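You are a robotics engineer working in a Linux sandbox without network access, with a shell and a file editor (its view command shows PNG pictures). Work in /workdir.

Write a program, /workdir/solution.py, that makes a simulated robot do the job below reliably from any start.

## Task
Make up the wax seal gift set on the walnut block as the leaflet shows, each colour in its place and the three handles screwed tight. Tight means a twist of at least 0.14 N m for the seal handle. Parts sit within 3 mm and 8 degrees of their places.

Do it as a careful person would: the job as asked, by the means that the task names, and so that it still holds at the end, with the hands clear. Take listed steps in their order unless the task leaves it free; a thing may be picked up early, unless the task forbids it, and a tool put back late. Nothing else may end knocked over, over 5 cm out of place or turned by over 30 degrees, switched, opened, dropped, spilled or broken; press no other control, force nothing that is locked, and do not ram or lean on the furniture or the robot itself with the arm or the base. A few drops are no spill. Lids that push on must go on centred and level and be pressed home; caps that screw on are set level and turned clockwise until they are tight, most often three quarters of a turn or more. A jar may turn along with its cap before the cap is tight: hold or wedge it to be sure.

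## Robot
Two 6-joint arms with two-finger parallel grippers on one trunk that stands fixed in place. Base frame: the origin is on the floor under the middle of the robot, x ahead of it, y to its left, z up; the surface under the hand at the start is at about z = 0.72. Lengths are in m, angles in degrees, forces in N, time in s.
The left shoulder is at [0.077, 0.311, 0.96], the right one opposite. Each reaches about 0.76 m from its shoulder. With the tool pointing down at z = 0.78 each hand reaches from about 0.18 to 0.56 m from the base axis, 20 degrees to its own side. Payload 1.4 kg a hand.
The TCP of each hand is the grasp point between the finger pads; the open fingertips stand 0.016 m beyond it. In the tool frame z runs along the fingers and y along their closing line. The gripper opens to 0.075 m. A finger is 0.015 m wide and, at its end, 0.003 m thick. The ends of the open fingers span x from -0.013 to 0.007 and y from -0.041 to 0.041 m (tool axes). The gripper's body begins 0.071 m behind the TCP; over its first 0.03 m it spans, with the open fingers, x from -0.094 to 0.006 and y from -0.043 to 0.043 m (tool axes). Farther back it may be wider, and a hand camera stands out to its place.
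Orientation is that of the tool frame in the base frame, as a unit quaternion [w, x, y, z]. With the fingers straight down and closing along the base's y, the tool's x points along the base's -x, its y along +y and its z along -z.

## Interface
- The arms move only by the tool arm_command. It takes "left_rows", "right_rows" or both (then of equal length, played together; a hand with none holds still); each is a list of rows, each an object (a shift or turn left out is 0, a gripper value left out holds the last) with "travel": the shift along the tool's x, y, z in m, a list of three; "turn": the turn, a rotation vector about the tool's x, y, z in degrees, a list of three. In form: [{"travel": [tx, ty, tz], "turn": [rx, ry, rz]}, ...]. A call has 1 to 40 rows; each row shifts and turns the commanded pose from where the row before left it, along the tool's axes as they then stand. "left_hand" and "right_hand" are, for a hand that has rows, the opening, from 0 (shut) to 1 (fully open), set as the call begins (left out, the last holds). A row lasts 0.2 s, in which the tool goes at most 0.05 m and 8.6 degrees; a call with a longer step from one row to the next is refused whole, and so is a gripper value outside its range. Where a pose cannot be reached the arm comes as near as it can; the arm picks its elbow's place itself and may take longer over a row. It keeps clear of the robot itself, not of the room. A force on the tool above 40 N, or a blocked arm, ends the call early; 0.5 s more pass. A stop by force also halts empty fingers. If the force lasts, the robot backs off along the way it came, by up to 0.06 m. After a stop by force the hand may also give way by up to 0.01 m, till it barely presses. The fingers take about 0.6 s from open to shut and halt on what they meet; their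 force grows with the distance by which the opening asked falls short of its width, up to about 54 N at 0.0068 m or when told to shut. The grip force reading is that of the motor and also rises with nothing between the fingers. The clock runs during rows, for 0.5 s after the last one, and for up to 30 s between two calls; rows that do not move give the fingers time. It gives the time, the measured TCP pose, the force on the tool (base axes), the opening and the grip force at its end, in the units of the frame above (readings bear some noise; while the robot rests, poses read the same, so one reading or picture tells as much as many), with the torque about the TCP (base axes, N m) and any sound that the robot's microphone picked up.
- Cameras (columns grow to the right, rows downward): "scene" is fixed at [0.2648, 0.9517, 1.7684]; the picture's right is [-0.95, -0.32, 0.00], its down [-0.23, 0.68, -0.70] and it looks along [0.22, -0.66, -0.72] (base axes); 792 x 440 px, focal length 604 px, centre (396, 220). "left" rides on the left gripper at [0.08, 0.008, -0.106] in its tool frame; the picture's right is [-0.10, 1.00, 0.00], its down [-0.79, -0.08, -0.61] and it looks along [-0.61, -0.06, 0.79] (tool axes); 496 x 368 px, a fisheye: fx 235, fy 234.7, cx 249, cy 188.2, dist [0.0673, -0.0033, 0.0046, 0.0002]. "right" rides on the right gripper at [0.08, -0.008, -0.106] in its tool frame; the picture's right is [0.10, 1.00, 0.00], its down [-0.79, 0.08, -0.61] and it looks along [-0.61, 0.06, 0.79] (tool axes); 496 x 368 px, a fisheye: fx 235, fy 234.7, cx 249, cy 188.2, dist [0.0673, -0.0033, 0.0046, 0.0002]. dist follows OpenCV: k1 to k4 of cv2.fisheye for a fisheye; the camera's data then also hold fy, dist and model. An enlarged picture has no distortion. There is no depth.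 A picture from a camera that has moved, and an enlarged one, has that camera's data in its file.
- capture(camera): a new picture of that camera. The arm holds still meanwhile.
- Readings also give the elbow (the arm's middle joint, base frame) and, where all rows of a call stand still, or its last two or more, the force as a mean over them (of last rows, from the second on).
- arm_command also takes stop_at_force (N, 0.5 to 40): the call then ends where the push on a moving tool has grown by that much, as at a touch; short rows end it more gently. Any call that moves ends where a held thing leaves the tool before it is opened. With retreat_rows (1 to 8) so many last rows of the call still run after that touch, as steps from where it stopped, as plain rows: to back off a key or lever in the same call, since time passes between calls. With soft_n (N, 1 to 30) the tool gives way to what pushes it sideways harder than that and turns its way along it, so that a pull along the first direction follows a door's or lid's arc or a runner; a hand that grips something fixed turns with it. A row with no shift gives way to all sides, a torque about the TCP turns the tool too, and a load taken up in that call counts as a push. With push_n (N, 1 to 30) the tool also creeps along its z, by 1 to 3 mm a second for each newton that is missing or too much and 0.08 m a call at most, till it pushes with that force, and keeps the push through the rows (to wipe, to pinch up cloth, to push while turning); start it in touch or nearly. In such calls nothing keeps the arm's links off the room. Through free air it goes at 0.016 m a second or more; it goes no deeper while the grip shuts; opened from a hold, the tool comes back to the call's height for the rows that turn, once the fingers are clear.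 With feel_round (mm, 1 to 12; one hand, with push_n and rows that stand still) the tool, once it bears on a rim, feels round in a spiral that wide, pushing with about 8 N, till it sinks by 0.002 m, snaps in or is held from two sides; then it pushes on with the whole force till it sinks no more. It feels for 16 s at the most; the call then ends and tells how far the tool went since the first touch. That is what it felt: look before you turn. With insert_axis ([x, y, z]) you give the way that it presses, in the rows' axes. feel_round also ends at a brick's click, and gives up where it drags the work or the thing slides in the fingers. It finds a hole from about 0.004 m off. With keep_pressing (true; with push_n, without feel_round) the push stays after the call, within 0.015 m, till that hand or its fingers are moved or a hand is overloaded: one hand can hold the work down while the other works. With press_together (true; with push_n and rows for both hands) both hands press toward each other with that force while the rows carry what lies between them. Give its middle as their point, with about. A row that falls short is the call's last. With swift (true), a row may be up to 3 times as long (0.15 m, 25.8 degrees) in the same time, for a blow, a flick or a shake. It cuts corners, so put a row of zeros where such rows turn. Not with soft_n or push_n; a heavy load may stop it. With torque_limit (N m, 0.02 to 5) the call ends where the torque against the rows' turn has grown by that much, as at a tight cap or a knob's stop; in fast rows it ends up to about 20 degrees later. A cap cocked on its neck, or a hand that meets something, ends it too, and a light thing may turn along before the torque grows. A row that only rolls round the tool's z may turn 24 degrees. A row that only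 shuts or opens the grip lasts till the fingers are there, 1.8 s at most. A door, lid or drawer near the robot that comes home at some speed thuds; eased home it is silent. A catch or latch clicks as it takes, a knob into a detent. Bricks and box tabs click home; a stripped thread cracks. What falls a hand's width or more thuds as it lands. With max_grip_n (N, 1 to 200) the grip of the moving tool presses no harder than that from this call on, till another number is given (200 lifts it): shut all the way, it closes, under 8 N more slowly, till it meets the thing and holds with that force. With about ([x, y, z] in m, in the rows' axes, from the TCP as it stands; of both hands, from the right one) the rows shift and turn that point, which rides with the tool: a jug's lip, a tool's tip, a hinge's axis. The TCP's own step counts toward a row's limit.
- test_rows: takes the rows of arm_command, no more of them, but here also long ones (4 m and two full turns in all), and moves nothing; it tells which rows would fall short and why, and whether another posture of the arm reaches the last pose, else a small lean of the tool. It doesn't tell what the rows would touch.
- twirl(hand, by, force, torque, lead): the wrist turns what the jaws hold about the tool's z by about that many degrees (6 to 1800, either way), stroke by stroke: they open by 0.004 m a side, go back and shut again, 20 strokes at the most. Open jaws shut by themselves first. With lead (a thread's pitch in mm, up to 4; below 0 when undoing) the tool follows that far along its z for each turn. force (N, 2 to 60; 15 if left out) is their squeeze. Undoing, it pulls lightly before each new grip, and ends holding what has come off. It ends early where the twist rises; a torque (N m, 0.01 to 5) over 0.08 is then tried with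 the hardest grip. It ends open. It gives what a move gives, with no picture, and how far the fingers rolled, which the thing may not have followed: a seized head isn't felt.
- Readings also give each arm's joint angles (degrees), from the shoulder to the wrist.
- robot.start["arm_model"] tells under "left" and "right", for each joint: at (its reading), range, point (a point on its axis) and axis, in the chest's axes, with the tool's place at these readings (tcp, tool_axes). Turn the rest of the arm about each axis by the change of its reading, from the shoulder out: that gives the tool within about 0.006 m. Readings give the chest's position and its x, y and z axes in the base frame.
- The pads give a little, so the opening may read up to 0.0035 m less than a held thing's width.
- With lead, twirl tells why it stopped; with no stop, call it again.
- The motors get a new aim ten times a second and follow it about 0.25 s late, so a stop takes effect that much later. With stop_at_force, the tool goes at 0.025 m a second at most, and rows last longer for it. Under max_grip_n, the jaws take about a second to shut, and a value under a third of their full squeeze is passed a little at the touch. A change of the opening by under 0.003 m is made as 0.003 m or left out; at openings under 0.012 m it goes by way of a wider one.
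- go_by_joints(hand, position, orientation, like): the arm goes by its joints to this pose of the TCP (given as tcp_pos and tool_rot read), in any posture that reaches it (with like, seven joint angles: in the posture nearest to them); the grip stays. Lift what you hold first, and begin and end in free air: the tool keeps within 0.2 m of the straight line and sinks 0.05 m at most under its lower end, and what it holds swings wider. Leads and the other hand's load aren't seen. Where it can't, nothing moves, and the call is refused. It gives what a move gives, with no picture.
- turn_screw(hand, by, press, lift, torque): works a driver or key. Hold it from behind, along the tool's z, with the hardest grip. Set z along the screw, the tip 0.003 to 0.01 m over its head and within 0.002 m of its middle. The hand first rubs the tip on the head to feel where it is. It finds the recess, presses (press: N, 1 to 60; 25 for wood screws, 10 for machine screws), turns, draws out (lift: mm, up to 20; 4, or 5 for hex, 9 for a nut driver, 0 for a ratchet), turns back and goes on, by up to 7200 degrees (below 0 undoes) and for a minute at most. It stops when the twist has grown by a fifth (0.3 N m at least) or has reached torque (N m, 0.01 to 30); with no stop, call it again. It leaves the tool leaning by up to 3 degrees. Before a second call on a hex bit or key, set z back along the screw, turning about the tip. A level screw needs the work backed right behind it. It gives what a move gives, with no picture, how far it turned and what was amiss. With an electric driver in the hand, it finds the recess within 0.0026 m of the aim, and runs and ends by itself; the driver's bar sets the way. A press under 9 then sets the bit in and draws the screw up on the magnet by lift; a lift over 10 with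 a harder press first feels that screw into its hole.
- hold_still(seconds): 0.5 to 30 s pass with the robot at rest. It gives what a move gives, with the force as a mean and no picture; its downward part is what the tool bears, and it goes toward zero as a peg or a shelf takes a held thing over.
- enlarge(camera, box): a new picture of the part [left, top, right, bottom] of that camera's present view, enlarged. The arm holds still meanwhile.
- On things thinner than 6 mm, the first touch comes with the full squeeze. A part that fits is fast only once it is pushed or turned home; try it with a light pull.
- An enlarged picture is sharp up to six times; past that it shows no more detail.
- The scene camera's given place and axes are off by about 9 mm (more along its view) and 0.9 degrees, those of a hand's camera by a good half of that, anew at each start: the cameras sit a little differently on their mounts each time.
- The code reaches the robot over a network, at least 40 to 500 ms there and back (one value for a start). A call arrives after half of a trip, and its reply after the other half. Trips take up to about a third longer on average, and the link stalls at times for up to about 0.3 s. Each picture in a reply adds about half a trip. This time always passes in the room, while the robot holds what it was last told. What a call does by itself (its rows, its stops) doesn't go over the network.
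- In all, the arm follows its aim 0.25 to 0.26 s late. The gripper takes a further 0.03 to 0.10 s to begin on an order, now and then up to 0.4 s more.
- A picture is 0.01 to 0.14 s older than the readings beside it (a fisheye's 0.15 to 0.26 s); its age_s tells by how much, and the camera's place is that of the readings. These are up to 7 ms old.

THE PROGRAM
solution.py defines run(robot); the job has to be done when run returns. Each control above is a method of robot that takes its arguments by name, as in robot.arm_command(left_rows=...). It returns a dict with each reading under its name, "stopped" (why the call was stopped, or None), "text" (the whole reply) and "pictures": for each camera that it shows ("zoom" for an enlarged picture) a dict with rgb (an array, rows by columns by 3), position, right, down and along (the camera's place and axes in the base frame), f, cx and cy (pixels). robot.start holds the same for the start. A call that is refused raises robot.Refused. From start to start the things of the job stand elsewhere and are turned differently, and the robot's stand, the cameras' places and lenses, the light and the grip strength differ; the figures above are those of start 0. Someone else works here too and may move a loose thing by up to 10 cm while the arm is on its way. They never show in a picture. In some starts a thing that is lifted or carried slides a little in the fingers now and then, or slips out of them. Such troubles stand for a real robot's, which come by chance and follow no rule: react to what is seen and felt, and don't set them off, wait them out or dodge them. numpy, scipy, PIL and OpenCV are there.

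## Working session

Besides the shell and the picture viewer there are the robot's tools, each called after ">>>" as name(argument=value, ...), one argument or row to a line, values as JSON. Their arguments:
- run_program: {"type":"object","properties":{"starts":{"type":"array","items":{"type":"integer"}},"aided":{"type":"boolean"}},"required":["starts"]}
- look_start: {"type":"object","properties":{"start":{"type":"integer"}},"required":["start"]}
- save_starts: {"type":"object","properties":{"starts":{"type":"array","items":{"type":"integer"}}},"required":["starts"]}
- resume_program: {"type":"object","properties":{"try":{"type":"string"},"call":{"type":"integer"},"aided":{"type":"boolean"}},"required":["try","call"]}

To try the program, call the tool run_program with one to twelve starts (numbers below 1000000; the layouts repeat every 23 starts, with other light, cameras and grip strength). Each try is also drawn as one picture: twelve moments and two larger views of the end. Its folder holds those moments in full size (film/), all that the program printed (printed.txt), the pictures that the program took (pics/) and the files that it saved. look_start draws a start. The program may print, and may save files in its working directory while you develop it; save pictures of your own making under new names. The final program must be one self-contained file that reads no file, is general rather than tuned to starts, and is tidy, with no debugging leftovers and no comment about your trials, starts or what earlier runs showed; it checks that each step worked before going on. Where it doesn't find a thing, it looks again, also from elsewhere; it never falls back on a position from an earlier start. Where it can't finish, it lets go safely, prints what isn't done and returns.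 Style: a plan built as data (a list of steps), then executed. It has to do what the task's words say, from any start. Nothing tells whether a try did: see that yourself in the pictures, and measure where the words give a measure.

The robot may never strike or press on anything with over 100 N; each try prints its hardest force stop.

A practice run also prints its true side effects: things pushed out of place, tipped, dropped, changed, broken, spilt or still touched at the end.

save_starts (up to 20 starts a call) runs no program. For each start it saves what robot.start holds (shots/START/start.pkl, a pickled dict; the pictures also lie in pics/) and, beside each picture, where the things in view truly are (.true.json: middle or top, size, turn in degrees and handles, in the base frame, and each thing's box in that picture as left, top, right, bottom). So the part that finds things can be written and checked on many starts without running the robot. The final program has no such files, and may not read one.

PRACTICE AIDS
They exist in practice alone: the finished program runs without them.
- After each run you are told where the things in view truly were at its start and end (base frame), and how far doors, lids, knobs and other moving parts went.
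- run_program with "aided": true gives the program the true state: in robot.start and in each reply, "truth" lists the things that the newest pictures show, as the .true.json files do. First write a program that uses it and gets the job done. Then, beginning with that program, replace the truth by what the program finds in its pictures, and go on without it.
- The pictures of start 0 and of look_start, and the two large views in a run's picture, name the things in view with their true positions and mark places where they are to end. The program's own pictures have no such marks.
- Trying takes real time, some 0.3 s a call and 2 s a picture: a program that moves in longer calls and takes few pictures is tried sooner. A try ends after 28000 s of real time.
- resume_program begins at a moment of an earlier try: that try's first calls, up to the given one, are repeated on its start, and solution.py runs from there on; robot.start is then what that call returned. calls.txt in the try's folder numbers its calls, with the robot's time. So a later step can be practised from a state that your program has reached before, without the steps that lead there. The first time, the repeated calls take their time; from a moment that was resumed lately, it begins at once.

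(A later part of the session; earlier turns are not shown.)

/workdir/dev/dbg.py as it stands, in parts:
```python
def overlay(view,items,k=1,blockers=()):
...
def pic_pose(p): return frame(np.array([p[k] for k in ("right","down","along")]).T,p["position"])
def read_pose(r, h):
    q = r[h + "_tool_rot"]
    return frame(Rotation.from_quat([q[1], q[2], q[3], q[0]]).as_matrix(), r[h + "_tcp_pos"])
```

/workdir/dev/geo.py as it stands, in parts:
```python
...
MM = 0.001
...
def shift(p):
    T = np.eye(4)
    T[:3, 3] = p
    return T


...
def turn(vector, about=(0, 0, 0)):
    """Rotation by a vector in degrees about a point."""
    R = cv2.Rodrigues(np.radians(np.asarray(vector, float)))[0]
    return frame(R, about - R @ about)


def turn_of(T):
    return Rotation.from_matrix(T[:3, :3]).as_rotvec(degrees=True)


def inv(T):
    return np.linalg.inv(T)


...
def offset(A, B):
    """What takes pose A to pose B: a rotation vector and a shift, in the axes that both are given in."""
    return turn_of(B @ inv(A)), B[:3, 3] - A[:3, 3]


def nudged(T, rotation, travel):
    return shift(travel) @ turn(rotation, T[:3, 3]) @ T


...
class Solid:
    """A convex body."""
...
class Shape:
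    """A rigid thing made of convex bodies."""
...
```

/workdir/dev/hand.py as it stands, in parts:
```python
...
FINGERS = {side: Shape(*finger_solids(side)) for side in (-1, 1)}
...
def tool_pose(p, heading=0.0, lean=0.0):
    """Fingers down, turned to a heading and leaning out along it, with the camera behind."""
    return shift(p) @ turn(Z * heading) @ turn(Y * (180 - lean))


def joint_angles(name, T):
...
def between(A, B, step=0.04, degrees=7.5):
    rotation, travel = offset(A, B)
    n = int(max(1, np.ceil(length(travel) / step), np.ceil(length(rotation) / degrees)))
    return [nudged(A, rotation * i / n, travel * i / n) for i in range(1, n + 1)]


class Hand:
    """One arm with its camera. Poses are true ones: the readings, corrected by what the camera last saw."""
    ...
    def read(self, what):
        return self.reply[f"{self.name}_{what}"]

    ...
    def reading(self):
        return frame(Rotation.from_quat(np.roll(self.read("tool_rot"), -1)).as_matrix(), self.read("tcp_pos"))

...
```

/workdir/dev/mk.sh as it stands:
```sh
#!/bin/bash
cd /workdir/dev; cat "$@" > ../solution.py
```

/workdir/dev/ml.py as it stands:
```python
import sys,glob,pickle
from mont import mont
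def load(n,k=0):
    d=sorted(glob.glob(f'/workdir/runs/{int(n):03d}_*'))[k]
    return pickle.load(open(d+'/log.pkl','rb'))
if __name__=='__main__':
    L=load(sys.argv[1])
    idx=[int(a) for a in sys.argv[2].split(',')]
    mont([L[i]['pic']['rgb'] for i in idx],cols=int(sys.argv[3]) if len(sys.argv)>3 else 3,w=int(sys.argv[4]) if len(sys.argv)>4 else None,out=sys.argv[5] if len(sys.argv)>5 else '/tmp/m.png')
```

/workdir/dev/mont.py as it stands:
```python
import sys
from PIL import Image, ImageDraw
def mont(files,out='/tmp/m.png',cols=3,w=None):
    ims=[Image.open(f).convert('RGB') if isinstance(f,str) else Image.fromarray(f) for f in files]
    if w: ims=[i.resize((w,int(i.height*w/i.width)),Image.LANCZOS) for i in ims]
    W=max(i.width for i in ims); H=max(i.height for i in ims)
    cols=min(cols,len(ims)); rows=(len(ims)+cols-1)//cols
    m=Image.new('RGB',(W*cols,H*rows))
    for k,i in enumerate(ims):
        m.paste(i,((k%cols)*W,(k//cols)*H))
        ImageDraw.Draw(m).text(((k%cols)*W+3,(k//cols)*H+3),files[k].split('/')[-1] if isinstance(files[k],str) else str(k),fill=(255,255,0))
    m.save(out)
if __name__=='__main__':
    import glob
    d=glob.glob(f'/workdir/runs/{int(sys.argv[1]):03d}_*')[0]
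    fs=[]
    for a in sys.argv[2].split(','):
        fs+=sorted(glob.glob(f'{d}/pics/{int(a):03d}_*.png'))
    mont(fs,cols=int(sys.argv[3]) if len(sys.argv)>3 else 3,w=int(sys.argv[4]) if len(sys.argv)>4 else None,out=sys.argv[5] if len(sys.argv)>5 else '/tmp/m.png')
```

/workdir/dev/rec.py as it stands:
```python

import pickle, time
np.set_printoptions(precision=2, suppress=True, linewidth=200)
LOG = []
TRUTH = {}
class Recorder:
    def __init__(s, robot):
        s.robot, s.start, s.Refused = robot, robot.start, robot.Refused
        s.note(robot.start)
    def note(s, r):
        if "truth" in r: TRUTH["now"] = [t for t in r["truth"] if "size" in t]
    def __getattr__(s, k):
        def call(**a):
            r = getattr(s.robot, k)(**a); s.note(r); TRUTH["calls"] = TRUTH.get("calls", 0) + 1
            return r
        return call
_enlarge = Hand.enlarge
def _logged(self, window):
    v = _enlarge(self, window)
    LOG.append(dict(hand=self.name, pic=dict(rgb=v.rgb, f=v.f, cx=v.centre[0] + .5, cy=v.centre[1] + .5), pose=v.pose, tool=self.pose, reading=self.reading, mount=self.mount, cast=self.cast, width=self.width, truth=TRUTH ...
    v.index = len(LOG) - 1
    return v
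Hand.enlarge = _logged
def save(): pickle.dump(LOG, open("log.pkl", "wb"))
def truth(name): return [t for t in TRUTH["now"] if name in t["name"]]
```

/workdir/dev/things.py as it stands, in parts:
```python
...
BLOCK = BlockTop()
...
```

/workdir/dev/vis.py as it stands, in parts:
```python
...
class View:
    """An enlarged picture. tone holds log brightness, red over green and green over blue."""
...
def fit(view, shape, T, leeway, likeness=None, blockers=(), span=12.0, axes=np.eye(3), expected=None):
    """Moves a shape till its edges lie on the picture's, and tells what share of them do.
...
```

>>> run_program(
  starts=[0,24,26,31],
  aided=true,
)

```text
start 0: the program crashed; ended at 15 s after 10 calls; force stops 0; side effects: none; picture: runs/007_start0/film.png
truly, at the start (base frame, m): square seal die middle [0.613, -0.254, 0.741], turned 72.0 degrees; hexagonal seal die middle [0.413, -0.155, 0.741], turned 159.0 degrees; triangular seal die middle [0.627, -0.07, 0.741], turned -99.0 degrees; sealing wax stick middle [0.577, 0.241, 0.736], turned 92.0 degrees; sealing wax stick middle [0.608, 0.33, 0.736], turned 32.0 degrees; sealing wax stick middle [0.516, 0.423, 0.726], turned -143.0 degrees; sealing wax stick middle [0.456, 0.225, 0.736], turned -112.0 degrees; tea light middle [0.399, 0.154, 0.737], turned -70.0 degrees; seal handle middle [0.459, -0.295, 0.741], turned -10.0 degrees; seal handle middle [0.646, -0.311, 0.736], turned 4.0 degrees; seal handle middle [0.503, -0.213, 0.743], turned -177.0 degrees; walnut gift block middle [0.515, 0.025, 0.738], turned -90.0 degrees; seal set kit board middle [0.515, 0.025, 0.732], turned -90.0 degrees
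truly, at the end (base frame, m): square seal die middle [0.613, -0.254, 0.741], turned 72.0 degrees; hexagonal seal die middle [0.413, -0.155, 0.741], turned 159.0 degrees; triangular seal die middle [0.627, -0.07, 0.741], turned -99.0 degrees; sealing wax stick middle [0.577, 0.241, 0.736], turned 92.0 degrees; sealing wax stick middle [0.608, 0.33, 0.736], turned 32.0 degrees; sealing wax stick middle [0.516, 0.423, 0.726], turned -143.0 degrees; sealing wax stick middle [0.456, 0.225, 0.736], turned -112.0 degrees; tea light middle [0.399, 0.154, 0.737], turned -70.0 degrees; seal handle middle [0.459, -0.295, 0.741], turned -10.0 degrees; seal handle middle [0.646, -0.311, 0.736], turned 4.0 degrees; seal handle middle [0.503, -0.213, 0.743], turned -177.0 degrees; round stamp middle [0.46, -0.67, 0.736], turned -90.0 degrees; folded blue t-shirt middle [0.29, -0.747, 0.751], turned -89.0 degrees; folded blue t-shirt middle [0.294, -0.754, 0.73], turned -91.0 degrees
Traceback (most recent call last):
  File "solution.py", line 479, in run
    B=np.array(truth("walnut")[0]["centre"])
               ~~~~~~~~~~~~~~~^^^
IndexError: list index out of range

start 24: the program crashed; ended at 14 s after 10 calls; force stops 0; side effects: none; picture: runs/007_start24/film.png
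truly, at the start (base frame, m): square seal die middle [0.631, -0.363, 0.732], turned 136.0 degrees; hexagonal seal die middle [0.61, -0.279, 0.741], turned 50.0 degrees; triangular seal die middle [0.489, -0.151, 0.741], turned 179.0 degrees; sealing wax stick middle [0.498, 0.31, 0.736], turned -87.0 degrees; sealing wax stick middle [0.562, 0.378, 0.736], turned -173.0 degrees; sealing wax stick middle [0.442, 0.223, 0.736], turned -170.0 degrees; sealing wax stick middle [0.378, 0.399, 0.727], turned -4.0 degrees; tea light middle [0.546, 0.237, 0.737], turned 45.0 degrees; seal handle middle [0.389, -0.137, 0.738], turned 148.0 degrees; seal handle middle [0.377, -0.281, 0.734], turned -155.0 degrees; seal handle middle [0.499, -0.348, 0.738], turned -130.0 degrees; walnut gift block middle [0.515, 0.025, 0.738], turned -90.0 degrees; seal set kit board middle [0.515, 0.025, 0.732], turned -90.0 degrees; folded blue t-shirt middle [0.29, -0.747, 0.751], turned -89.0 degrees; folded blue t-shirt middle [0.294, -0.754, 0.73], turned -91.0 degrees; round stamp middle [0.46, -0.67, 0.736], turned -90.0 degrees
truly, at the end (base frame, m): square seal die middle [0.631, -0.363, 0.732], turned 136.0 degrees; hexagonal seal die middle [0.61, -0.279, 0.741], turned 50.0 degrees; triangular seal die middle [0.489, -0.151, 0.741], turned 179.0 degrees; sealing wax stick middle [0.498, 0.31, 0.736], turned -87.0 degrees; sealing wax stick middle [0.562, 0.378, 0.736], turned -173.0 degrees; sealing wax stick middle [0.442, 0.223, 0.736], turned -170.0 degrees; sealing wax stick middle [0.378, 0.399, 0.727], turned -4.0 degrees; tea light middle [0.546, 0.237, 0.737], turned 45.0 degrees; seal handle middle [0.389, -0.137, 0.738], turned 148.0 degrees; seal handle middle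 [0.377, -0.281, 0.734], turned -155.0 degrees; seal handle middle [0.499, -0.348, 0.738], turned -130.0 degrees; round stamp middle [0.46, -0.67, 0.736], turned -90.0 degrees; folded blue t-shirt middle [0.29, -0.747, 0.751], turned -89.0 degrees; folded blue t-shirt middle [0.294, -0.754, 0.73], turned -91.0 degrees
Traceback (most recent call last):
  File "solution.py", line 479, in run
    B=np.array(truth("walnut")[0]["centre"])
               ~~~~~~~~~~~~~~~^^^
IndexError: list index out of range

start 26: the program ran to its end; ended at 82 s after 64 calls; force stops 0; side effects: none; picture: runs/007_start26/film.png
truly, at the start (base frame, m): square seal die middle [0.618, -0.188, 0.741], turned -130.0 degrees; hexagonal seal die middle [0.601, -0.094, 0.741], turned 22.0 degrees; triangular seal die middle [0.368, -0.106, 0.727], turned 95.0 degrees; sealing wax stick middle [0.469, 0.367, 0.736], turned -108.0 degrees; sealing wax stick middle [0.43, 0.508, 0.734], turned -180.0 degrees; sealing wax stick middle [0.384, 0.171, 0.726], turned 4.0 degrees; sealing wax stick middle [0.583, 0.437, 0.736], turned -166.0 degrees; tea light middle [0.561, 0.337, 0.737], turned 34.0 degrees; seal handle middle [0.394, -0.239, 0.739], turned -143.0 degrees; seal handle middle [0.48, -0.11, 0.741], turned -91.0 degrees; seal handle middle [0.66, 0.041, 0.734], turned -43.0 degrees; walnut gift block middle [0.515, 0.125, 0.738], turned -90.0 degrees; seal set kit board middle [0.515, 0.125, 0.732], turned -90.0 degrees
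truly, at the end (base frame, m): square seal die middle [0.618, -0.188, 0.741], turned -130.0 degrees; hexagonal seal die middle [0.601, -0.094, 0.741], turned 22.0 degrees; triangular seal die middle [0.368, -0.106, 0.727], turned 95.0 degrees; sealing wax stick middle [0.469, 0.367, 0.736], turned -108.0 degrees; sealing wax stick middle [0.43, 0.508, 0.734], turned -180.0 degrees; sealing wax stick middle [0.384, 0.171, 0.726], turned 4.0 degrees; sealing wax stick middle [0.583, 0.437, 0.736], turned -166.0 degrees; tea light middle [0.561, 0.337, 0.737], turned 34.0 degrees; seal handle middle [0.394, -0.239, 0.739], turned -143.0 degrees; seal handle middle [0.48, -0.11, 0.741], turned -91.0 degrees; seal handle middle [0.66, 0.041, 0.734], turned -43.0 degrees; folded blue t-shirt middle [0.29, -0.647, 0.751], turned -89.0 degrees; round stamp middle [0.46, -0.57, 0.736], turned -90.0 degrees; folded blue t-shirt middle [0.294, -0.654, 0.73], turned -91.0 degrees; walnut gift block middle [0.515, 0.125, 0.738], turned -90.0 degrees; seal set kit board middle [0.515, 0.125, 0.732], turned -90.0 degrees
left 71 [2.2  2.2  2.2  0.46] [0.8  0.3  0.2  0.42] [ 0.4   0.5  -0.8   0.16] [ 0.6  -0.4  -0.6   0.26]
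left 71 [ 0.2  -1.    0.1   0.56] [-0.5  -0.5  -0.2   0.12] [-0.5  -0.2   0.2   0.16] [0.6  0.8  0.7  0.25]
left 59 [-0.8   2.2  -1.    0.56] [-0.8  -1.2  -0.3   0.29] [-0.1  -1.    0.5   0.13] [ 0.5 -0.3  0.3  0.2]
left 65 [ 1.9  -0.6   1.    0.91] [-0.7   0.3  -0.4   0.42] [-0.6   0.4  -0.4   0.34] [-0.6  -0.7  -0.3   0.18]
left 34 [0.   0.3  0.5  0.42] [ 0.1  -0.3   0.2   0.39] [0.7  0.5  0.1  0.16] [-0.8   0.5  -0.5   0.23]
left 42 [-2.   -0.7  -1.8   1.15] [1.2  0.1  0.2  0.36] [1.   0.1  0.4  0.49] [-0.1   0.8   0.4   0.34]
right 9 [5.5  3.4  5.   1.35] [-3.   -2.7  -6.1   1.16] [1.7  0.7  2.7  0.31] [-2.8  -2.8  -3.2   0.49]
right 30 [ 0.5  -0.4   0.4   0.64] [-0.6  -0.3  -1.    0.28] [1.9  1.2  3.6  0.77] [-0.6   0.4  -0.7   0.53]
skip
skip
skip
skip

start 31: the program crashed; ended at 15 s after 10 calls; force stops 0; side effects: none; picture: runs/007_start31/film.png
truly, at the start (base frame, m): square seal die middle [0.423, -0.366, 0.732], turned 38.0 degrees; hexagonal seal die middle [0.648, -0.039, 0.737], turned 97.0 degrees; triangular seal die middle [0.628, 0.113, 0.741], turned -83.0 degrees; sealing wax stick middle [0.418, 0.303, 0.736], turned 85.0 degrees; sealing wax stick middle [0.513, 0.272, 0.736], turned -176.0 degrees; sealing wax stick middle [0.5, 0.367, 0.736], turned 134.0 degrees; sealing wax stick middle [0.375, 0.395, 0.727], turned 163.0 degrees; tea light middle [0.604, 0.264, 0.737], turned -147.0 degrees; seal handle middle [0.419, -0.274, 0.741], turned -138.0 degrees; seal handle middle [0.43, -0.22, 0.741], turned -111.0 degrees; seal handle middle [0.529, -0.27, 0.743], turned -154.0 degrees; walnut gift block middle [0.515, 0.025, 0.738], turned -90.0 degrees; seal set kit board middle [0.515, 0.025, 0.732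], turned -90.0 degrees
truly, at the end (base frame, m): square seal die middle [0.423, -0.366, 0.732], turned 38.0 degrees; hexagonal seal die middle [0.648, -0.039, 0.737], turned 97.0 degrees; triangular seal die middle [0.628, 0.113, 0.741], turned -83.0 degrees; sealing wax stick middle [0.418, 0.303, 0.736], turned 85.0 degrees; sealing wax stick middle [0.513, 0.272, 0.736], turned -176.0 degrees; sealing wax stick middle [0.5, 0.367, 0.736], turned 134.0 degrees; sealing wax stick middle [0.375, 0.395, 0.727], turned 163.0 degrees; tea light middle [0.604, 0.264, 0.737], turned -147.0 degrees; seal handle middle [0.419, -0.274, 0.741], turned -138.0 degrees; seal handle middle [0.43, -0.22, 0.741], turned -111.0 degrees; seal handle middle [0.529, -0.27, 0.743], turned -154.0 degrees; round stamp middle [0.46, -0.67, 0.736], turned -90.0 degrees; folded blue t-shirt middle [0.29, -0.747, 0.751], turned -89.0 degrees; folded blue t-shirt middle [0.294, -0.754, 0.73], turned -91.0 degrees
Traceback (most recent call last):
  File "solution.py", line 479, in run
    B=np.array(truth("walnut")[0]["centre"])
               ~~~~~~~~~~~~~~~^^^
IndexError: list index out of range
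```

```bash
cd /workdir; ls runs; for d in runs/00[78]*; do cat $d/printed.txt; tail -1 $d/calls.txt; done
```

```text
002_start1
003_start1
004_start1
005_start1
006_start4
007_start0
007_start24
007_start26
007_start31
Traceback (most recent call last):
  File "solution.py", line 479, in run
    B=np.array(truth("walnut")[0]["centre"])
               ~~~~~~~~~~~~~~~^^^
IndexError: list index out of range
10 15.4 s arm_command
Traceback (most recent call last):
  File "solution.py", line 479, in run
    B=np.array(truth("walnut")[0]["centre"])
               ~~~~~~~~~~~~~~~^^^
IndexError: list index out of range
10 14.3 s arm_command
left 71 [2.2  2.2  2.2  0.46] [0.8  0.3  0.2  0.42] [ 0.4   0.5  -0.8   0.16] [ 0.6  -0.4  -0.6   0.26]
left 71 [ 0.2  -1.    0.1   0.56] [-0.5  -0.5  -0.2   0.12] [-0.5  -0.2   0.2   0.16] [0.6  0.8  0.7  0.25]
left 59 [-0.8   2.2  -1.    0.56] [-0.8  -1.2  -0.3   0.29] [-0.1  -1.    0.5   0.13] [ 0.5 -0.3  0.3  0.2]
left 65 [ 1.9  -0.6   1.    0.91] [-0.7   0.3  -0.4   0.42] [-0.6   0.4  -0.4   0.34] [-0.6  -0.7  -0.3   0.18]
left 34 [0.   0.3  0.5  0.42] [ 0.1  -0.3   0.2   0.39] [0.7  0.5  0.1  0.16] [-0.8   0.5  -0.5   0.23]
left 42 [-2.   -0.7  -1.8   1.15] [1.2  0.1  0.2  0.36] [1.   0.1  0.4  0.49] [-0.1   0.8   0.4   0.34]
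right 9 [5.5  3.4  5.   1.35] [-3.   -2.7  -6.1   1.16] [1.7  0.7  2.7  0.31] [-2.8  -2.8  -3.2   0.49]
right 30 [ 0.5  -0.4   0.4   0.64] [-0.6  -0.3  -1.    0.28] [1.9  1.2  3.6  0.77] [-0.6   0.4  -0.7   0.53]
skip
skip
skip
skip
64 82.3 s arm_command
Traceback (most recent call last):
  File "solution.py", line 479, in run
    B=np.array(truth("walnut")[0]["centre"])
               ~~~~~~~~~~~~~~~^^^
IndexError: list index out of range
10 14.8 s arm_command
```

```bash
cd /workdir/dev; cat > e4.py <<'EOF'
def run(robot):
    robot=Recorder(robot)
    h=Hand(robot,"right"); D=[]
    C=h.reading.copy()
    def go(T,rest=1,tag="",n=None):
        nonlocal C
        chain=[C]+(between(C,T) if n is None else [nudged(C,offset(C,T)[0]*i/n,offset(C,T)[1]*i/n) for i in range(1,n+1)])
        rows=[{"travel":S[:3,3].tolist(),"turn":turn_of(S).tolist()} for S in [inv(A)@B for A,B in zip(chain,chain[1:])]]+[{}]*rest
        h.reply=robot.arm_command(right_rows=rows); C=T
        D.append((tag,h.reply["time_s"],C.copy(),h.reading,h.read("joint angles"),h.read("contact_force")))
    def wait():
        h.reply=robot.hold_still(seconds=.5); D.append(("wait",h.reply["time_s"],C.copy(),h.reading,h.read("joint angles"),h.read("contact_force")))
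    rg=np.random.default_rng(0)
    for T in (tool_pose([0.5,-0.1,0.82],20,30),tool_pose([0.59,-0.0,0.82],25,35)):
        go(T,0,"big"); wait(); wait()
        for k in range(3): go(T,0,"same")
        for a in (X,Y,Z):
            for s in (1,1,1,1,-1,-1,-1,-1): go(shift(a*s*0.0005)@C,1,"step")
        for k in range(6):
            go(shift(rg.normal(size=3)*.01)@T,0,"away"); go(T,1,"back"); wait()
        for k in range(6):
            go(shift(rg.normal(size=3)*.01)@T,0,"away"); go(shift(Z*.008)@T,0,"over"); go(T,1,"down",4)
    pickle.dump(D,open("d.pkl","wb"))
EOF
./mk.sh geo.py vis.py things.py hand.py rec.py e4.py
```

```text
(no output)
```

>>> run_program(
  starts=[26],
)

```text
start 26: the program ran to its end; ended at 152 s after 132 calls; force stops 0; side effects: none; picture: runs/008_start26/film.png
truly, at the start (base frame, m): square seal die middle [0.618, -0.188, 0.741], turned -130.0 degrees; hexagonal seal die middle [0.601, -0.094, 0.741], turned 22.0 degrees; triangular seal die middle [0.368, -0.106, 0.727], turned 95.0 degrees; sealing wax stick middle [0.469, 0.367, 0.736], turned -108.0 degrees; sealing wax stick middle [0.43, 0.508, 0.734], turned -180.0 degrees; sealing wax stick middle [0.384, 0.171, 0.726], turned 4.0 degrees; sealing wax stick middle [0.583, 0.437, 0.736], turned -166.0 degrees; tea light middle [0.561, 0.337, 0.737], turned 34.0 degrees; seal handle middle [0.394, -0.239, 0.739], turned -143.0 degrees; seal handle middle [0.48, -0.11, 0.741], turned -91.0 degrees; seal handle middle [0.66, 0.041, 0.734], turned -43.0 degrees; walnut gift block middle [0.515, 0.125, 0.738], turned -90.0 degrees; seal set kit board middle [0.515, 0.125, 0.732], turned -90.0 degrees
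truly, at the end (base frame, m): square seal die middle [0.618, -0.188, 0.741], turned -130.0 degrees; hexagonal seal die middle [0.601, -0.094, 0.741], turned 22.0 degrees; triangular seal die middle [0.368, -0.106, 0.727], turned 95.0 degrees; sealing wax stick middle [0.469, 0.367, 0.736], turned -108.0 degrees; sealing wax stick middle [0.43, 0.508, 0.734], turned -180.0 degrees; sealing wax stick middle [0.384, 0.171, 0.726], turned 4.0 degrees; sealing wax stick middle [0.583, 0.437, 0.736], turned -166.0 degrees; tea light middle [0.561, 0.337, 0.737], turned 34.0 degrees; seal handle middle [0.394, -0.239, 0.739], turned -143.0 degrees; seal handle middle [0.48, -0.11, 0.741], turned -91.0 degrees; seal handle middle [0.66, 0.041, 0.734], turned -43.0 degrees; seal set kit board middle [0.515, 0.125, 0.732], turned -90.0 degrees; walnut gift block middle [0.515, 0.125, 0.738], turned -90.0 degrees; forme leaflet middle [0.921, -0.135, 0.853], turned 90.0 degrees
```

```bash
cd /workdir/dev; cat > lib.py <<'EOF'
import os
for _f in ('geo','vis','things','hand','dbg'): exec(open('/workdir/dev/'+_f+'.py').read())
from ml import *
np.set_printoptions(precision=2,suppress=True,linewidth=200)
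EOF
python3 - <<'EOF'
from lib import *
np.set_printoptions(precision=1)
D=pickle.load(open(glob.glob('../runs/008*/d.pkl')[0],'rb'))
T0=None
for i,(tag,t,C,R,j,F) in enumerate(D):
    if tag=='big': T0=C; print(joint_angles('right',C))
    if tag in('away','over'): continue
    if i>=66 and tag=='step' and i%2: continue
    print(f"{tag:5s}",(C[:3,3]-T0[:3,3])*1000,'got',(R[:3,3]-T0[:3,3])*1000,'dq',joint_angles('right',R)-joint_angles('right',C))
EOF
```

```text
[24.9 37.2 95.  17.9 -2.4  4.2]
big   [0. 0. 0.] got [-0.4 -0.3  1. ] dq [ 0.1 -0.1 -0.   0.3 -0.5  0.3]
wait  [0. 0. 0.] got [-0.3 -0.3  1.1] dq [ 0.1 -0.2  0.1  0.1 -0.5  0.4]
wait  [0. 0. 0.] got [-0.2 -0.3  1.1] dq [ 0.1 -0.2  0.1  0.1 -0.5  0.4]
same  [0. 0. 0.] got [-0.2 -0.3  1.1] dq [ 0.1 -0.2  0.1  0.1 -0.5  0.4]
same  [0. 0. 0.] got [-0.2 -0.3  1.1] dq [ 0.1 -0.2  0.1  0.1 -0.5  0.4]
same  [0. 0. 0.] got [-0.2 -0.2  1.1] dq [ 0.1 -0.2  0.   0.1 -0.5  0.4]
step  [0.5 0.  0. ] got [ 0.7 -0.6  1. ] dq [ 0.1 -0.1 -0.   0.1 -0.5  0.4]
step  [1. 0. 0.] got [ 0.7 -0.5  1. ] dq [ 0.1 -0.2  0.1  0.1 -0.5  0.4]
step  [1.5 0.  0. ] got [ 0.8 -0.5  1. ] dq [ 0.1 -0.3  0.2  0.  -0.5  0.4]
step  [2. 0. 0.] got [ 1.9 -0.4  0.9] dq [ 0.1 -0.2  0.1  0.1 -0.5  0.4]
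step  [1.5 0.  0. ] got [ 2.  -0.4  0.9] dq [ 0.1 -0.1 -0.1  0.2 -0.5  0.4]
step  [1. 0. 0.] got [ 1.5 -0.9  0.4] dq [ 0.   0.  -0.2  0.3 -0.6  0.3]
step  [0.5 0.  0. ] got [ 0.5 -0.2 -0.3] dq [ 0.1  0.1 -0.1  0.1 -0.5  0.3]
step  [-0.  0.  0.] got [ 0.5 -0.7  0. ] dq [ 0.   0.1 -0.2  0.2 -0.4  0.4]
step  [-0.   0.5  0. ] got [ 0.4 -0.7 -0.1] dq [-0.   0.  -0.1  0.1 -0.4  0.2]
step  [-0.  1.  0.] got [-0.1  0.5  0.1] dq [ 0.1 -0.  -0.   0.1 -0.4  0.3]
step  [-0.   1.5  0. ] got [-0.1  0.5  0.1] dq [ 0.  -0.1  0.   0.1 -0.4  0.2]
step  [-0.  2.  0.] got [ 0.1  1.  -0.3] dq [ 0.   0.   0.   0.  -0.4  0.2]
step  [-0.   1.5  0. ] got [ 0.   1.  -0.2] dq [ 0.1  0.  -0.   0.1 -0.4  0.3]
step  [-0.  1.  0.] got [ 0.   0.4 -0.1] dq [ 0.1  0.  -0.   0.1 -0.4  0.3]
step  [-0.   0.5  0. ] got [ 0.4 -0.3 -0.3] dq [ 0.   0.1 -0.1  0.1 -0.4  0.2]
step  [-0.  0.  0.] got [ 0.4 -0.3 -0.3] dq [ 0.1  0.1 -0.2  0.1 -0.4  0.3]
step  [-0.   0.   0.5] got [ 0.6 -0.7  0. ] dq [ 0.   0.2 -0.2  0.1 -0.4  0.2]
step  [-0.  0.  1.] got [ 0.6 -0.7  0.1] dq [ 0.   0.2 -0.1  0.  -0.4  0.2]
step  [-0.   0.   1.5] got [ 0.6 -0.7  0.1] dq [ 0.   0.2 -0.1 -0.1 -0.4  0.2]
step  [-0.  0.  2.] got [ 0.6 -0.7  0.1] dq [ 0.   0.3 -0.1 -0.2 -0.4  0.2]
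step  [-0.   0.   1.5] got [ 0.6 -0.7  0.1] dq [ 0.   0.2 -0.1 -0.1 -0.4  0.2]
step  [-0.  0.  1.] got [ 0.6 -0.7  0.2] dq [ 0.   0.2 -0.1  0.  -0.4  0.2]
step  [-0.   0.   0.5] got [ 0.5 -0.7  0.2] dq [ 0.   0.1 -0.1  0.1 -0.4  0.2]
step  [-0.  0.  0.] got [ 0.4 -1.2 -0.2] dq [-0.   0.  -0.1  0.1 -0.4  0.2]
back  [0. 0. 0.] got [ 0.3 -1.5  0.7] dq [-0.1 -0.1 -0.1  0.2 -0.4  0.2]
wait  [0. 0. 0.] got [ 0.2 -1.5  0.6] dq [-0.1 -0.1 -0.   0.2 -0.4  0.2]
back  [0. 0. 0.] got [-0.1 -1.5  1.1] dq [-0.1 -0.2 -0.1  0.4 -0.1 -0.2]
wait  [0. 0. 0.] got [-0.1 -1.5  1. ] dq [-0.1 -0.2 -0.   0.3 -0.1 -0.2]
back  [0. 0. 0.] got [-0.7 -0.8 -2.6] dq [ 0.   0.5 -0.4  0.6 -0.2  0.1]
wait  [0. 0. 0.] got [-0.7 -0.9 -2.6] dq [ 0.   0.5 -0.4  0.6 -0.2  0.1]
back  [0. 0. 0.] got [1.7 0.7 0.7] dq [ 0.1  0.1 -0.2 -0.2 -0.3  0.2]
wait  [0. 0. 0.] got [1.8 0.7 0.8] dq [ 0.1  0.1 -0.2 -0.2 -0.3  0.2]
back  [0. 0. 0.] got [1.4 0.  1.2] dq [ 0.  -0.1 -0.  -0.2 -0.3  0.3]
wait  [0. 0. 0.] got [1.5 0.  1.2] dq [-0.  -0.1 -0.1 -0.2 -0.3  0.3]
back  [0. 0. 0.] got [ 1.6 -1.1  0.8] dq [-0.1 -0.2  0.2 -0.5 -0.3 -0.1]
wait  [0. 0. 0.] got [ 1.6 -1.   0.8] dq [-0.1 -0.1  0.2 -0.5 -0.3 -0.1]
down  [0. 0. 0.] got [ 0.5 -0.5  1.5] dq [-0.  -0.1 -0.3  0.4 -0.3  0.3]
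down  [0. 0. 0.] got [-0.3 -0.3  2.4] dq [-0.1 -0.4 -0.   0.3  0.2 -0.3]
down  [0. 0. 0.] got [-0.9  0.1  2.6] dq [ 0.  -0.4 -0.1  0.5  0.1 -0.2]
down  [0. 0. 0.] got [-0.6  0.2  2.1] dq [ 0.1 -0.3  0.   0.3  0.  -0.2]
down  [0. 0. 0.] got [-0.6  0.   3.4] dq [ 0.  -0.4 -0.2  0.7  0.1 -0.1]
down  [0. 0. 0.] got [-0.9  0.4  2.8] dq [ 0.1 -0.4  0.   0.4 -0.  -0.1]
[30.  64.1 47.3 33.8 -2.9  4.1]
big   [0. 0. 0.] got [-0.6  0.5  2.2] dq [ 0.  -0.8  1.1 -0.8  0.2  0.1]
wait  [0. 0. 0.] got [-0.4  0.5  2.4] dq [-0.  -0.7  1.  -0.7  0.2  0.1]
wait  [0. 0. 0.] got [-0.4  0.6  2.4] dq [ 0.  -0.7  0.9 -0.6  0.2  0.1]
same  [0. 0. 0.] got [-0.4  0.6  2.4] dq [ 0.  -0.7  0.9 -0.6  0.2  0.1]
same  [0. 0. 0.] got [-0.3  0.6  2.4] dq [-0.  -0.7  0.9 -0.6  0.2  0.1]
same  [0. 0. 0.] got [-0.3  0.6  2.4] dq [-0.  -0.7  0.9 -0.6  0.2  0.1]
step  [0.5 0.  0. ] got [0.7 0.8 2.4] dq [-0.  -0.5  0.5 -0.4  0.2  0.1]
step  [1.5 0.  0. ] got [1.2 1.2 2.7] dq [ 0.1 -0.6  0.6 -0.5  0.2  0.1]
step  [1.5 0.  0. ] got [0.8 1.4 1.6] dq [ 0.1 -0.4  0.5 -0.4  0.2  0.2]
step  [0.5 0.  0. ] got [0.8 1.3 1.5] dq [ 0.  -0.1 -0.1 -0.1  0.2  0.1]
step  [0.  0.5 0. ] got [-2.   0.1 -1.1] dq [ 0.  -0.3  0.7 -0.2  0.2  0. ]
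step  [0.  1.5 0. ] got [-1.9  0.5 -0.6] dq [-0.1 -0.4  0.8 -0.2  0.2 -0. ]
step  [0.  1.5 0. ] got [-1.4  1.5  0.5] dq [-0.  -0.3  0.5 -0.1  0.3 -0.1]
step  [0.  0.5 0. ] got [-1.2  1.1  0.4] dq [ 0.1 -0.1  0.1  0.2  0.1  0. ]
step  [0.  0.  0.5] got [-0.4  0.4  0.8] dq [ 0.  -0.  -0.   0.1  0.1  0.1]
step  [0.  0.  1.5] got [-1.5 -0.6 -0.3] dq [ 0.  -0.1  0.5 -0.1  0.1  0.1]
step  [0.  0.  1.5] got [-1.1  0.4  1.8] dq [ 0.  -0.2  0.2  0.1  0.3  0. ]
step  [0.  0.  0.5] got [-0.1  1.9  3.5] dq [ 0.1 -0.3  0.1 -0.1  0.1  0.1]
back  [0. 0. 0.] got [0.  0.5 3.5] dq [ 0.  -0.6  0.5 -0.2  0.1  0.1]
wait  [0. 0. 0.] got [0.1 0.5 3.5] dq [ 0.  -0.6  0.4 -0.2  0.1  0. ]
back  [0. 0. 0.] got [-1.6 -1.1 -3.2] dq [-0.   0.2  0.1  0.2  0.1 -0.3]
wait  [0. 0. 0.] got [-1.6 -1.1 -3.2] dq [-0.   0.2  0.1  0.2  0.1 -0.3]
back  [0. 0. 0.] got [-0.7 -0.2  1. ] dq [-0.  -0.1 -0.1  0.3  0.3 -0.3]
wait  [0. 0. 0.] got [-2.  -1.1 -0.9] dq [-0.  -0.1  0.2  0.4  0.2 -0.2]
back  [0. 0. 0.] got [-1.7 -1.2 -3.1] dq [ 0.   0.3 -0.   0.4 -0.3  0.2]
wait  [0. 0. 0.] got [-1.7 -1.2 -3.1] dq [ 0.   0.3 -0.   0.4 -0.3  0.2]
back  [0. 0. 0.] got [-3.2 -3.4 -5.9] dq [-0.1  0.7 -0.6  1.4 -0.2  0.2]
wait  [0. 0. 0.] got [-1.3 -2.3 -2.6] dq [-0.1  0.4 -0.5  0.9 -0.3  0.2]
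back  [0. 0. 0.] got [0.9 0.8 2.9] dq [ 0.1 -0.3  0.  -0.2 -0.2  0.2]
wait  [0. 0. 0.] got [1.3 1.  3.7] dq [ 0.1 -0.3 -0.1 -0.1 -0.3  0.2]
down  [0. 0. 0.] got [-0.9 -0.7  2.6] dq [ 0.1 -0.4  0.1  0.5 -0.3  0.3]
down  [0. 0. 0.] got [-1.9 -0.9  0.3] dq [-0.  -0.2  0.2  0.4  0.2 -0.2]
down  [0. 0. 0.] got [-1.8 -0.4  2. ] dq [ 0.  -0.7  0.9 -0.2  0.2 -0.2]
down  [0. 0. 0.] got [-1.  -0.1  3.8] dq [ 0.  -0.4 -0.1  0.6 -0.1  0.2]
down  [0. 0. 0.] got [-1.3 -0.   3.4] dq [ 0.1 -0.3 -0.3  0.8 -0.2  0.2]
down  [0. 0. 0.] got [-1.4 -1.5  3. ] dq [ 0.  -0.7  0.6  0.2 -0.3  0.2]
```

```bash
cd /workdir/dev; cat >> lib.py <<'EOF'
def LV(l): return View(l['pic'],l['pose'],l['cast'])
def loadrun(name): return pickle.load(open(glob.glob(f'/workdir/runs/{name}*/log.pkl')[0],'rb'))
EOF
cat > c5.py <<'EOF'
from lib import *
import time
L=loadrun('007_start26')
def pair(w):
    return Shape(*[Solid(s.corners+side*Y*w/2) for side in (-1,1) for s in FINGERS[side].solids])
def pairfit(v,tool,w):
    like=np.clip((np.percentile(v.tone[...,0],85)-0.35-v.tone[...,0])/0.4,0,1)
    sh=pair(w); best=[]
    for d in ((0,0,0),(5,0,0),(-5,0,0),(0,5,0),(0,-5,0)):
        best.append(fit(v,sh,tool@shift(np.array(d)*MM),[.3,.3,.5,6,6,6],like,span=14,axes=tool[:3,:3],expected=tool))
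    T,q=max(best,key=lambda b:b[1]); print([round(b[1],2) for b in best])
    return T,sh
out=[]; mounts={}
for l in L[:2]:
    v=LV(l); T,sh=pairfit(v,l['tool'],l['width']); E=inv(l['tool'])@T; print(l['hand'],E[:3,3]*1000,turn_of(E)); mounts[l['hand']]=inv(T)@v.pose
    out.append(overlay(v,[(sh,T,(0,255,0))],1))
L6=load(6)
for i in (25,26,27):
    l=L6[i]; v=View(l['pic'],pic_pose(l['pic'])); tool=read_pose(l['r'],'right'); T,sh=pairfit(v,tool,l['r']['right_width']); E=inv(tool)@T; print(E[:3,3]*1000,turn_of(E))
    out.append(overlay(v,[(sh,T,(0,255,0))],1))
B=shift([.515,.125,.748])
for l in L[4:]:
    v=View(l['pic'],l['tool']@mounts[l['hand']]); like=np.clip((v.tone[...,0]-np.percentile(v.tone[...,0],25)-0.15)/0.5,0,1)
    tool=l['tool']; bl=[(FINGERS[s],tool@shift(s*Y*l['width']/2)) for s in (-1,1)]
    t=time.time(); R=[fit(v,BLOCK,turn(d,tool[:3,3])@B,[3,3,3,8,8,8],like,bl,span=16) for d in ((0,0,0),(3,0,0),(-3,0,0),(0,3,0),(0,-3,0),(0,0,3),(0,0,-3))]
    T,q=max(R,key=lambda b:b[1]); r,p=offset(tool,B@inv(T)@tool)
    print(l['hand'],np.round(l['joints']),'rot',r,'shift',p*1000,np.array([b[1] for b in R]),round(time.time()-t,1))
out.append(overlay(v,[(BLOCK,T,(0,255,0))],1,bl))
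mont(out)
EOF
python3 c5.py
```

```text
[0.43, 0.41, 0.41, 0.41, 0.41]
left [ 1.63 -1.08 -6.17] [ 0.54 -0.06  0.21]
[0.44, 0.44, 0.44, 0.44, 0.27]
right [-2.96  3.73  2.79] [-0.29 -0.32  0.02]
[0.36, 0.36, 0.36, 0.36, 0.36]
[-4.59  0.63 -3.3 ] [-0.   -0.2  -0.03]
[0.3, 0.29, 0.3, 0.3, 0.3]
[-3.45  0.11 -2.69] [-0.54 -0.26  0.38]
[0.36, 0.29, 0.35, 0.35, 0.36]
[-1.08 -0.04 -4.21] [-0.34 -0.03  0.05]
left [15. 38.  0. 96. 17. 98. 13.] rot [-1.53 -3.1   0.02] shift [-5.65 -2.97  8.88] [0.7 0.7 0.7 0.7 0.7 0.7 0.7] 0.8
left [15. 38.  0. 96. 17. 98. 14.] rot [-1.53 -3.1   0.22] shift [-5.19 -0.91  8.62] [0.7 0.7 0.7 0.7 0.7 0.7 0.7] 0.8
left [ 12.  38.   0.  96.  17.  81. -15.] rot [-1.37 -3.16  0.1 ] shift [-5.25 -0.55  8.92] [0.73 0.73 0.73 0.73 0.73 0.73 0.73] 1.0
left [ 12.  38.   0.  96.  18.  81. -16.] rot [-1.36 -3.21  0.03] shift [-5.11 -0.74  8.77] [0.73 0.73 0.73 0.73 0.73 0.73 0.73] 0.9
left [ 17.  47.   0.  83.  14.  61. -34.] rot [-1.37 -2.84  0.3 ] shift [-5.08  4.11  9.34] [0.69 0.69 0.69 0.69 0.69 0.69 0.69] 0.8
left [ 17.  47.   0.  83.  14.  61. -34.] rot [-1.44 -2.78  0.15] shift [-5.71  2.88  9.26] [0.68 0.68 0.68 0.68 0.68 0.68 0.68] 0.5
left [ 28.  39.   0. 101. -12. 112.  17.] rot [-2.15 -2.67 -0.21] shift [-9.47 -1.86 10.55] [0.7  0.7  0.31 0.7  0.7  0.7  0.7 ] 0.4
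left [ 29.  39.   0. 100. -11. 113.  18.] rot [-2.12 -2.59 -0.07] shift [-8.96 -1.87 10.52] [0.71 0.71 0.35 0.72 0.72 0.71 0.72] 0.6
left [ 14.  43.   0.  81.  54.  86. -76.] rot [-1.53 -3.29  0.59] shift [-1.13 -0.51  5.65] [0.67 0.67 0.67 0.67 0.67 0.67 0.67] 0.6
left [ 14.  43.   0.  82.  54.  85. -76.] rot [-1.52 -3.26  0.55] shift [-1.19 -0.4   5.13] [0.67 0.67 0.67 0.67 0.67 0.67 0.67] 0.5
left [ 10.  42.   0.  83.  46.  86. -20.] rot [-1.46 -3.5   0.37] shift [-3.2  -0.93  4.51] [0.62 0.62 0.62 0.62 0.62 0.62 0.62] 0.7
left [ 10.  42.   0.  82.  46.  87. -19.] rot [-1.35 -3.49  0.34] shift [-3.3  -0.8   4.71] [0.63 0.63 0.63 0.64 0.63 0.63 0.63] 0.5
right [ 41.  77.   0.  20.  58. 109.  37.] rot [-2.01  2.84  0.71] shift [-7.08  1.67  4.97] [0.1  0.1  0.1  0.09 0.13 0.1  0.14] 0.6
right [ 41.  74.   0.  28.  55. 109.  37.] rot [-2.01  2.12 -0.32] shift [ -2.91 -11.66  -8.61] [0.23 0.71 0.17 0.22 0.22 0.25 0.27] 0.7
right [39. 66.  0. 44. 41. 95.  8.] rot [-1.86  2.13 -0.33] shift [ -2.04 -10.5   -9.3 ] [0.62 0.62 0.2  0.61 0.39 0.4  0.26] 0.7
right [39. 65.  0. 46. 39. 94.  7.] rot [-1.75  2.02 -0.39] shift [ -1.53 -11.    -8.6 ] [0.61 0.61 0.2  0.61 0.29 0.61 0.26] 0.7
```

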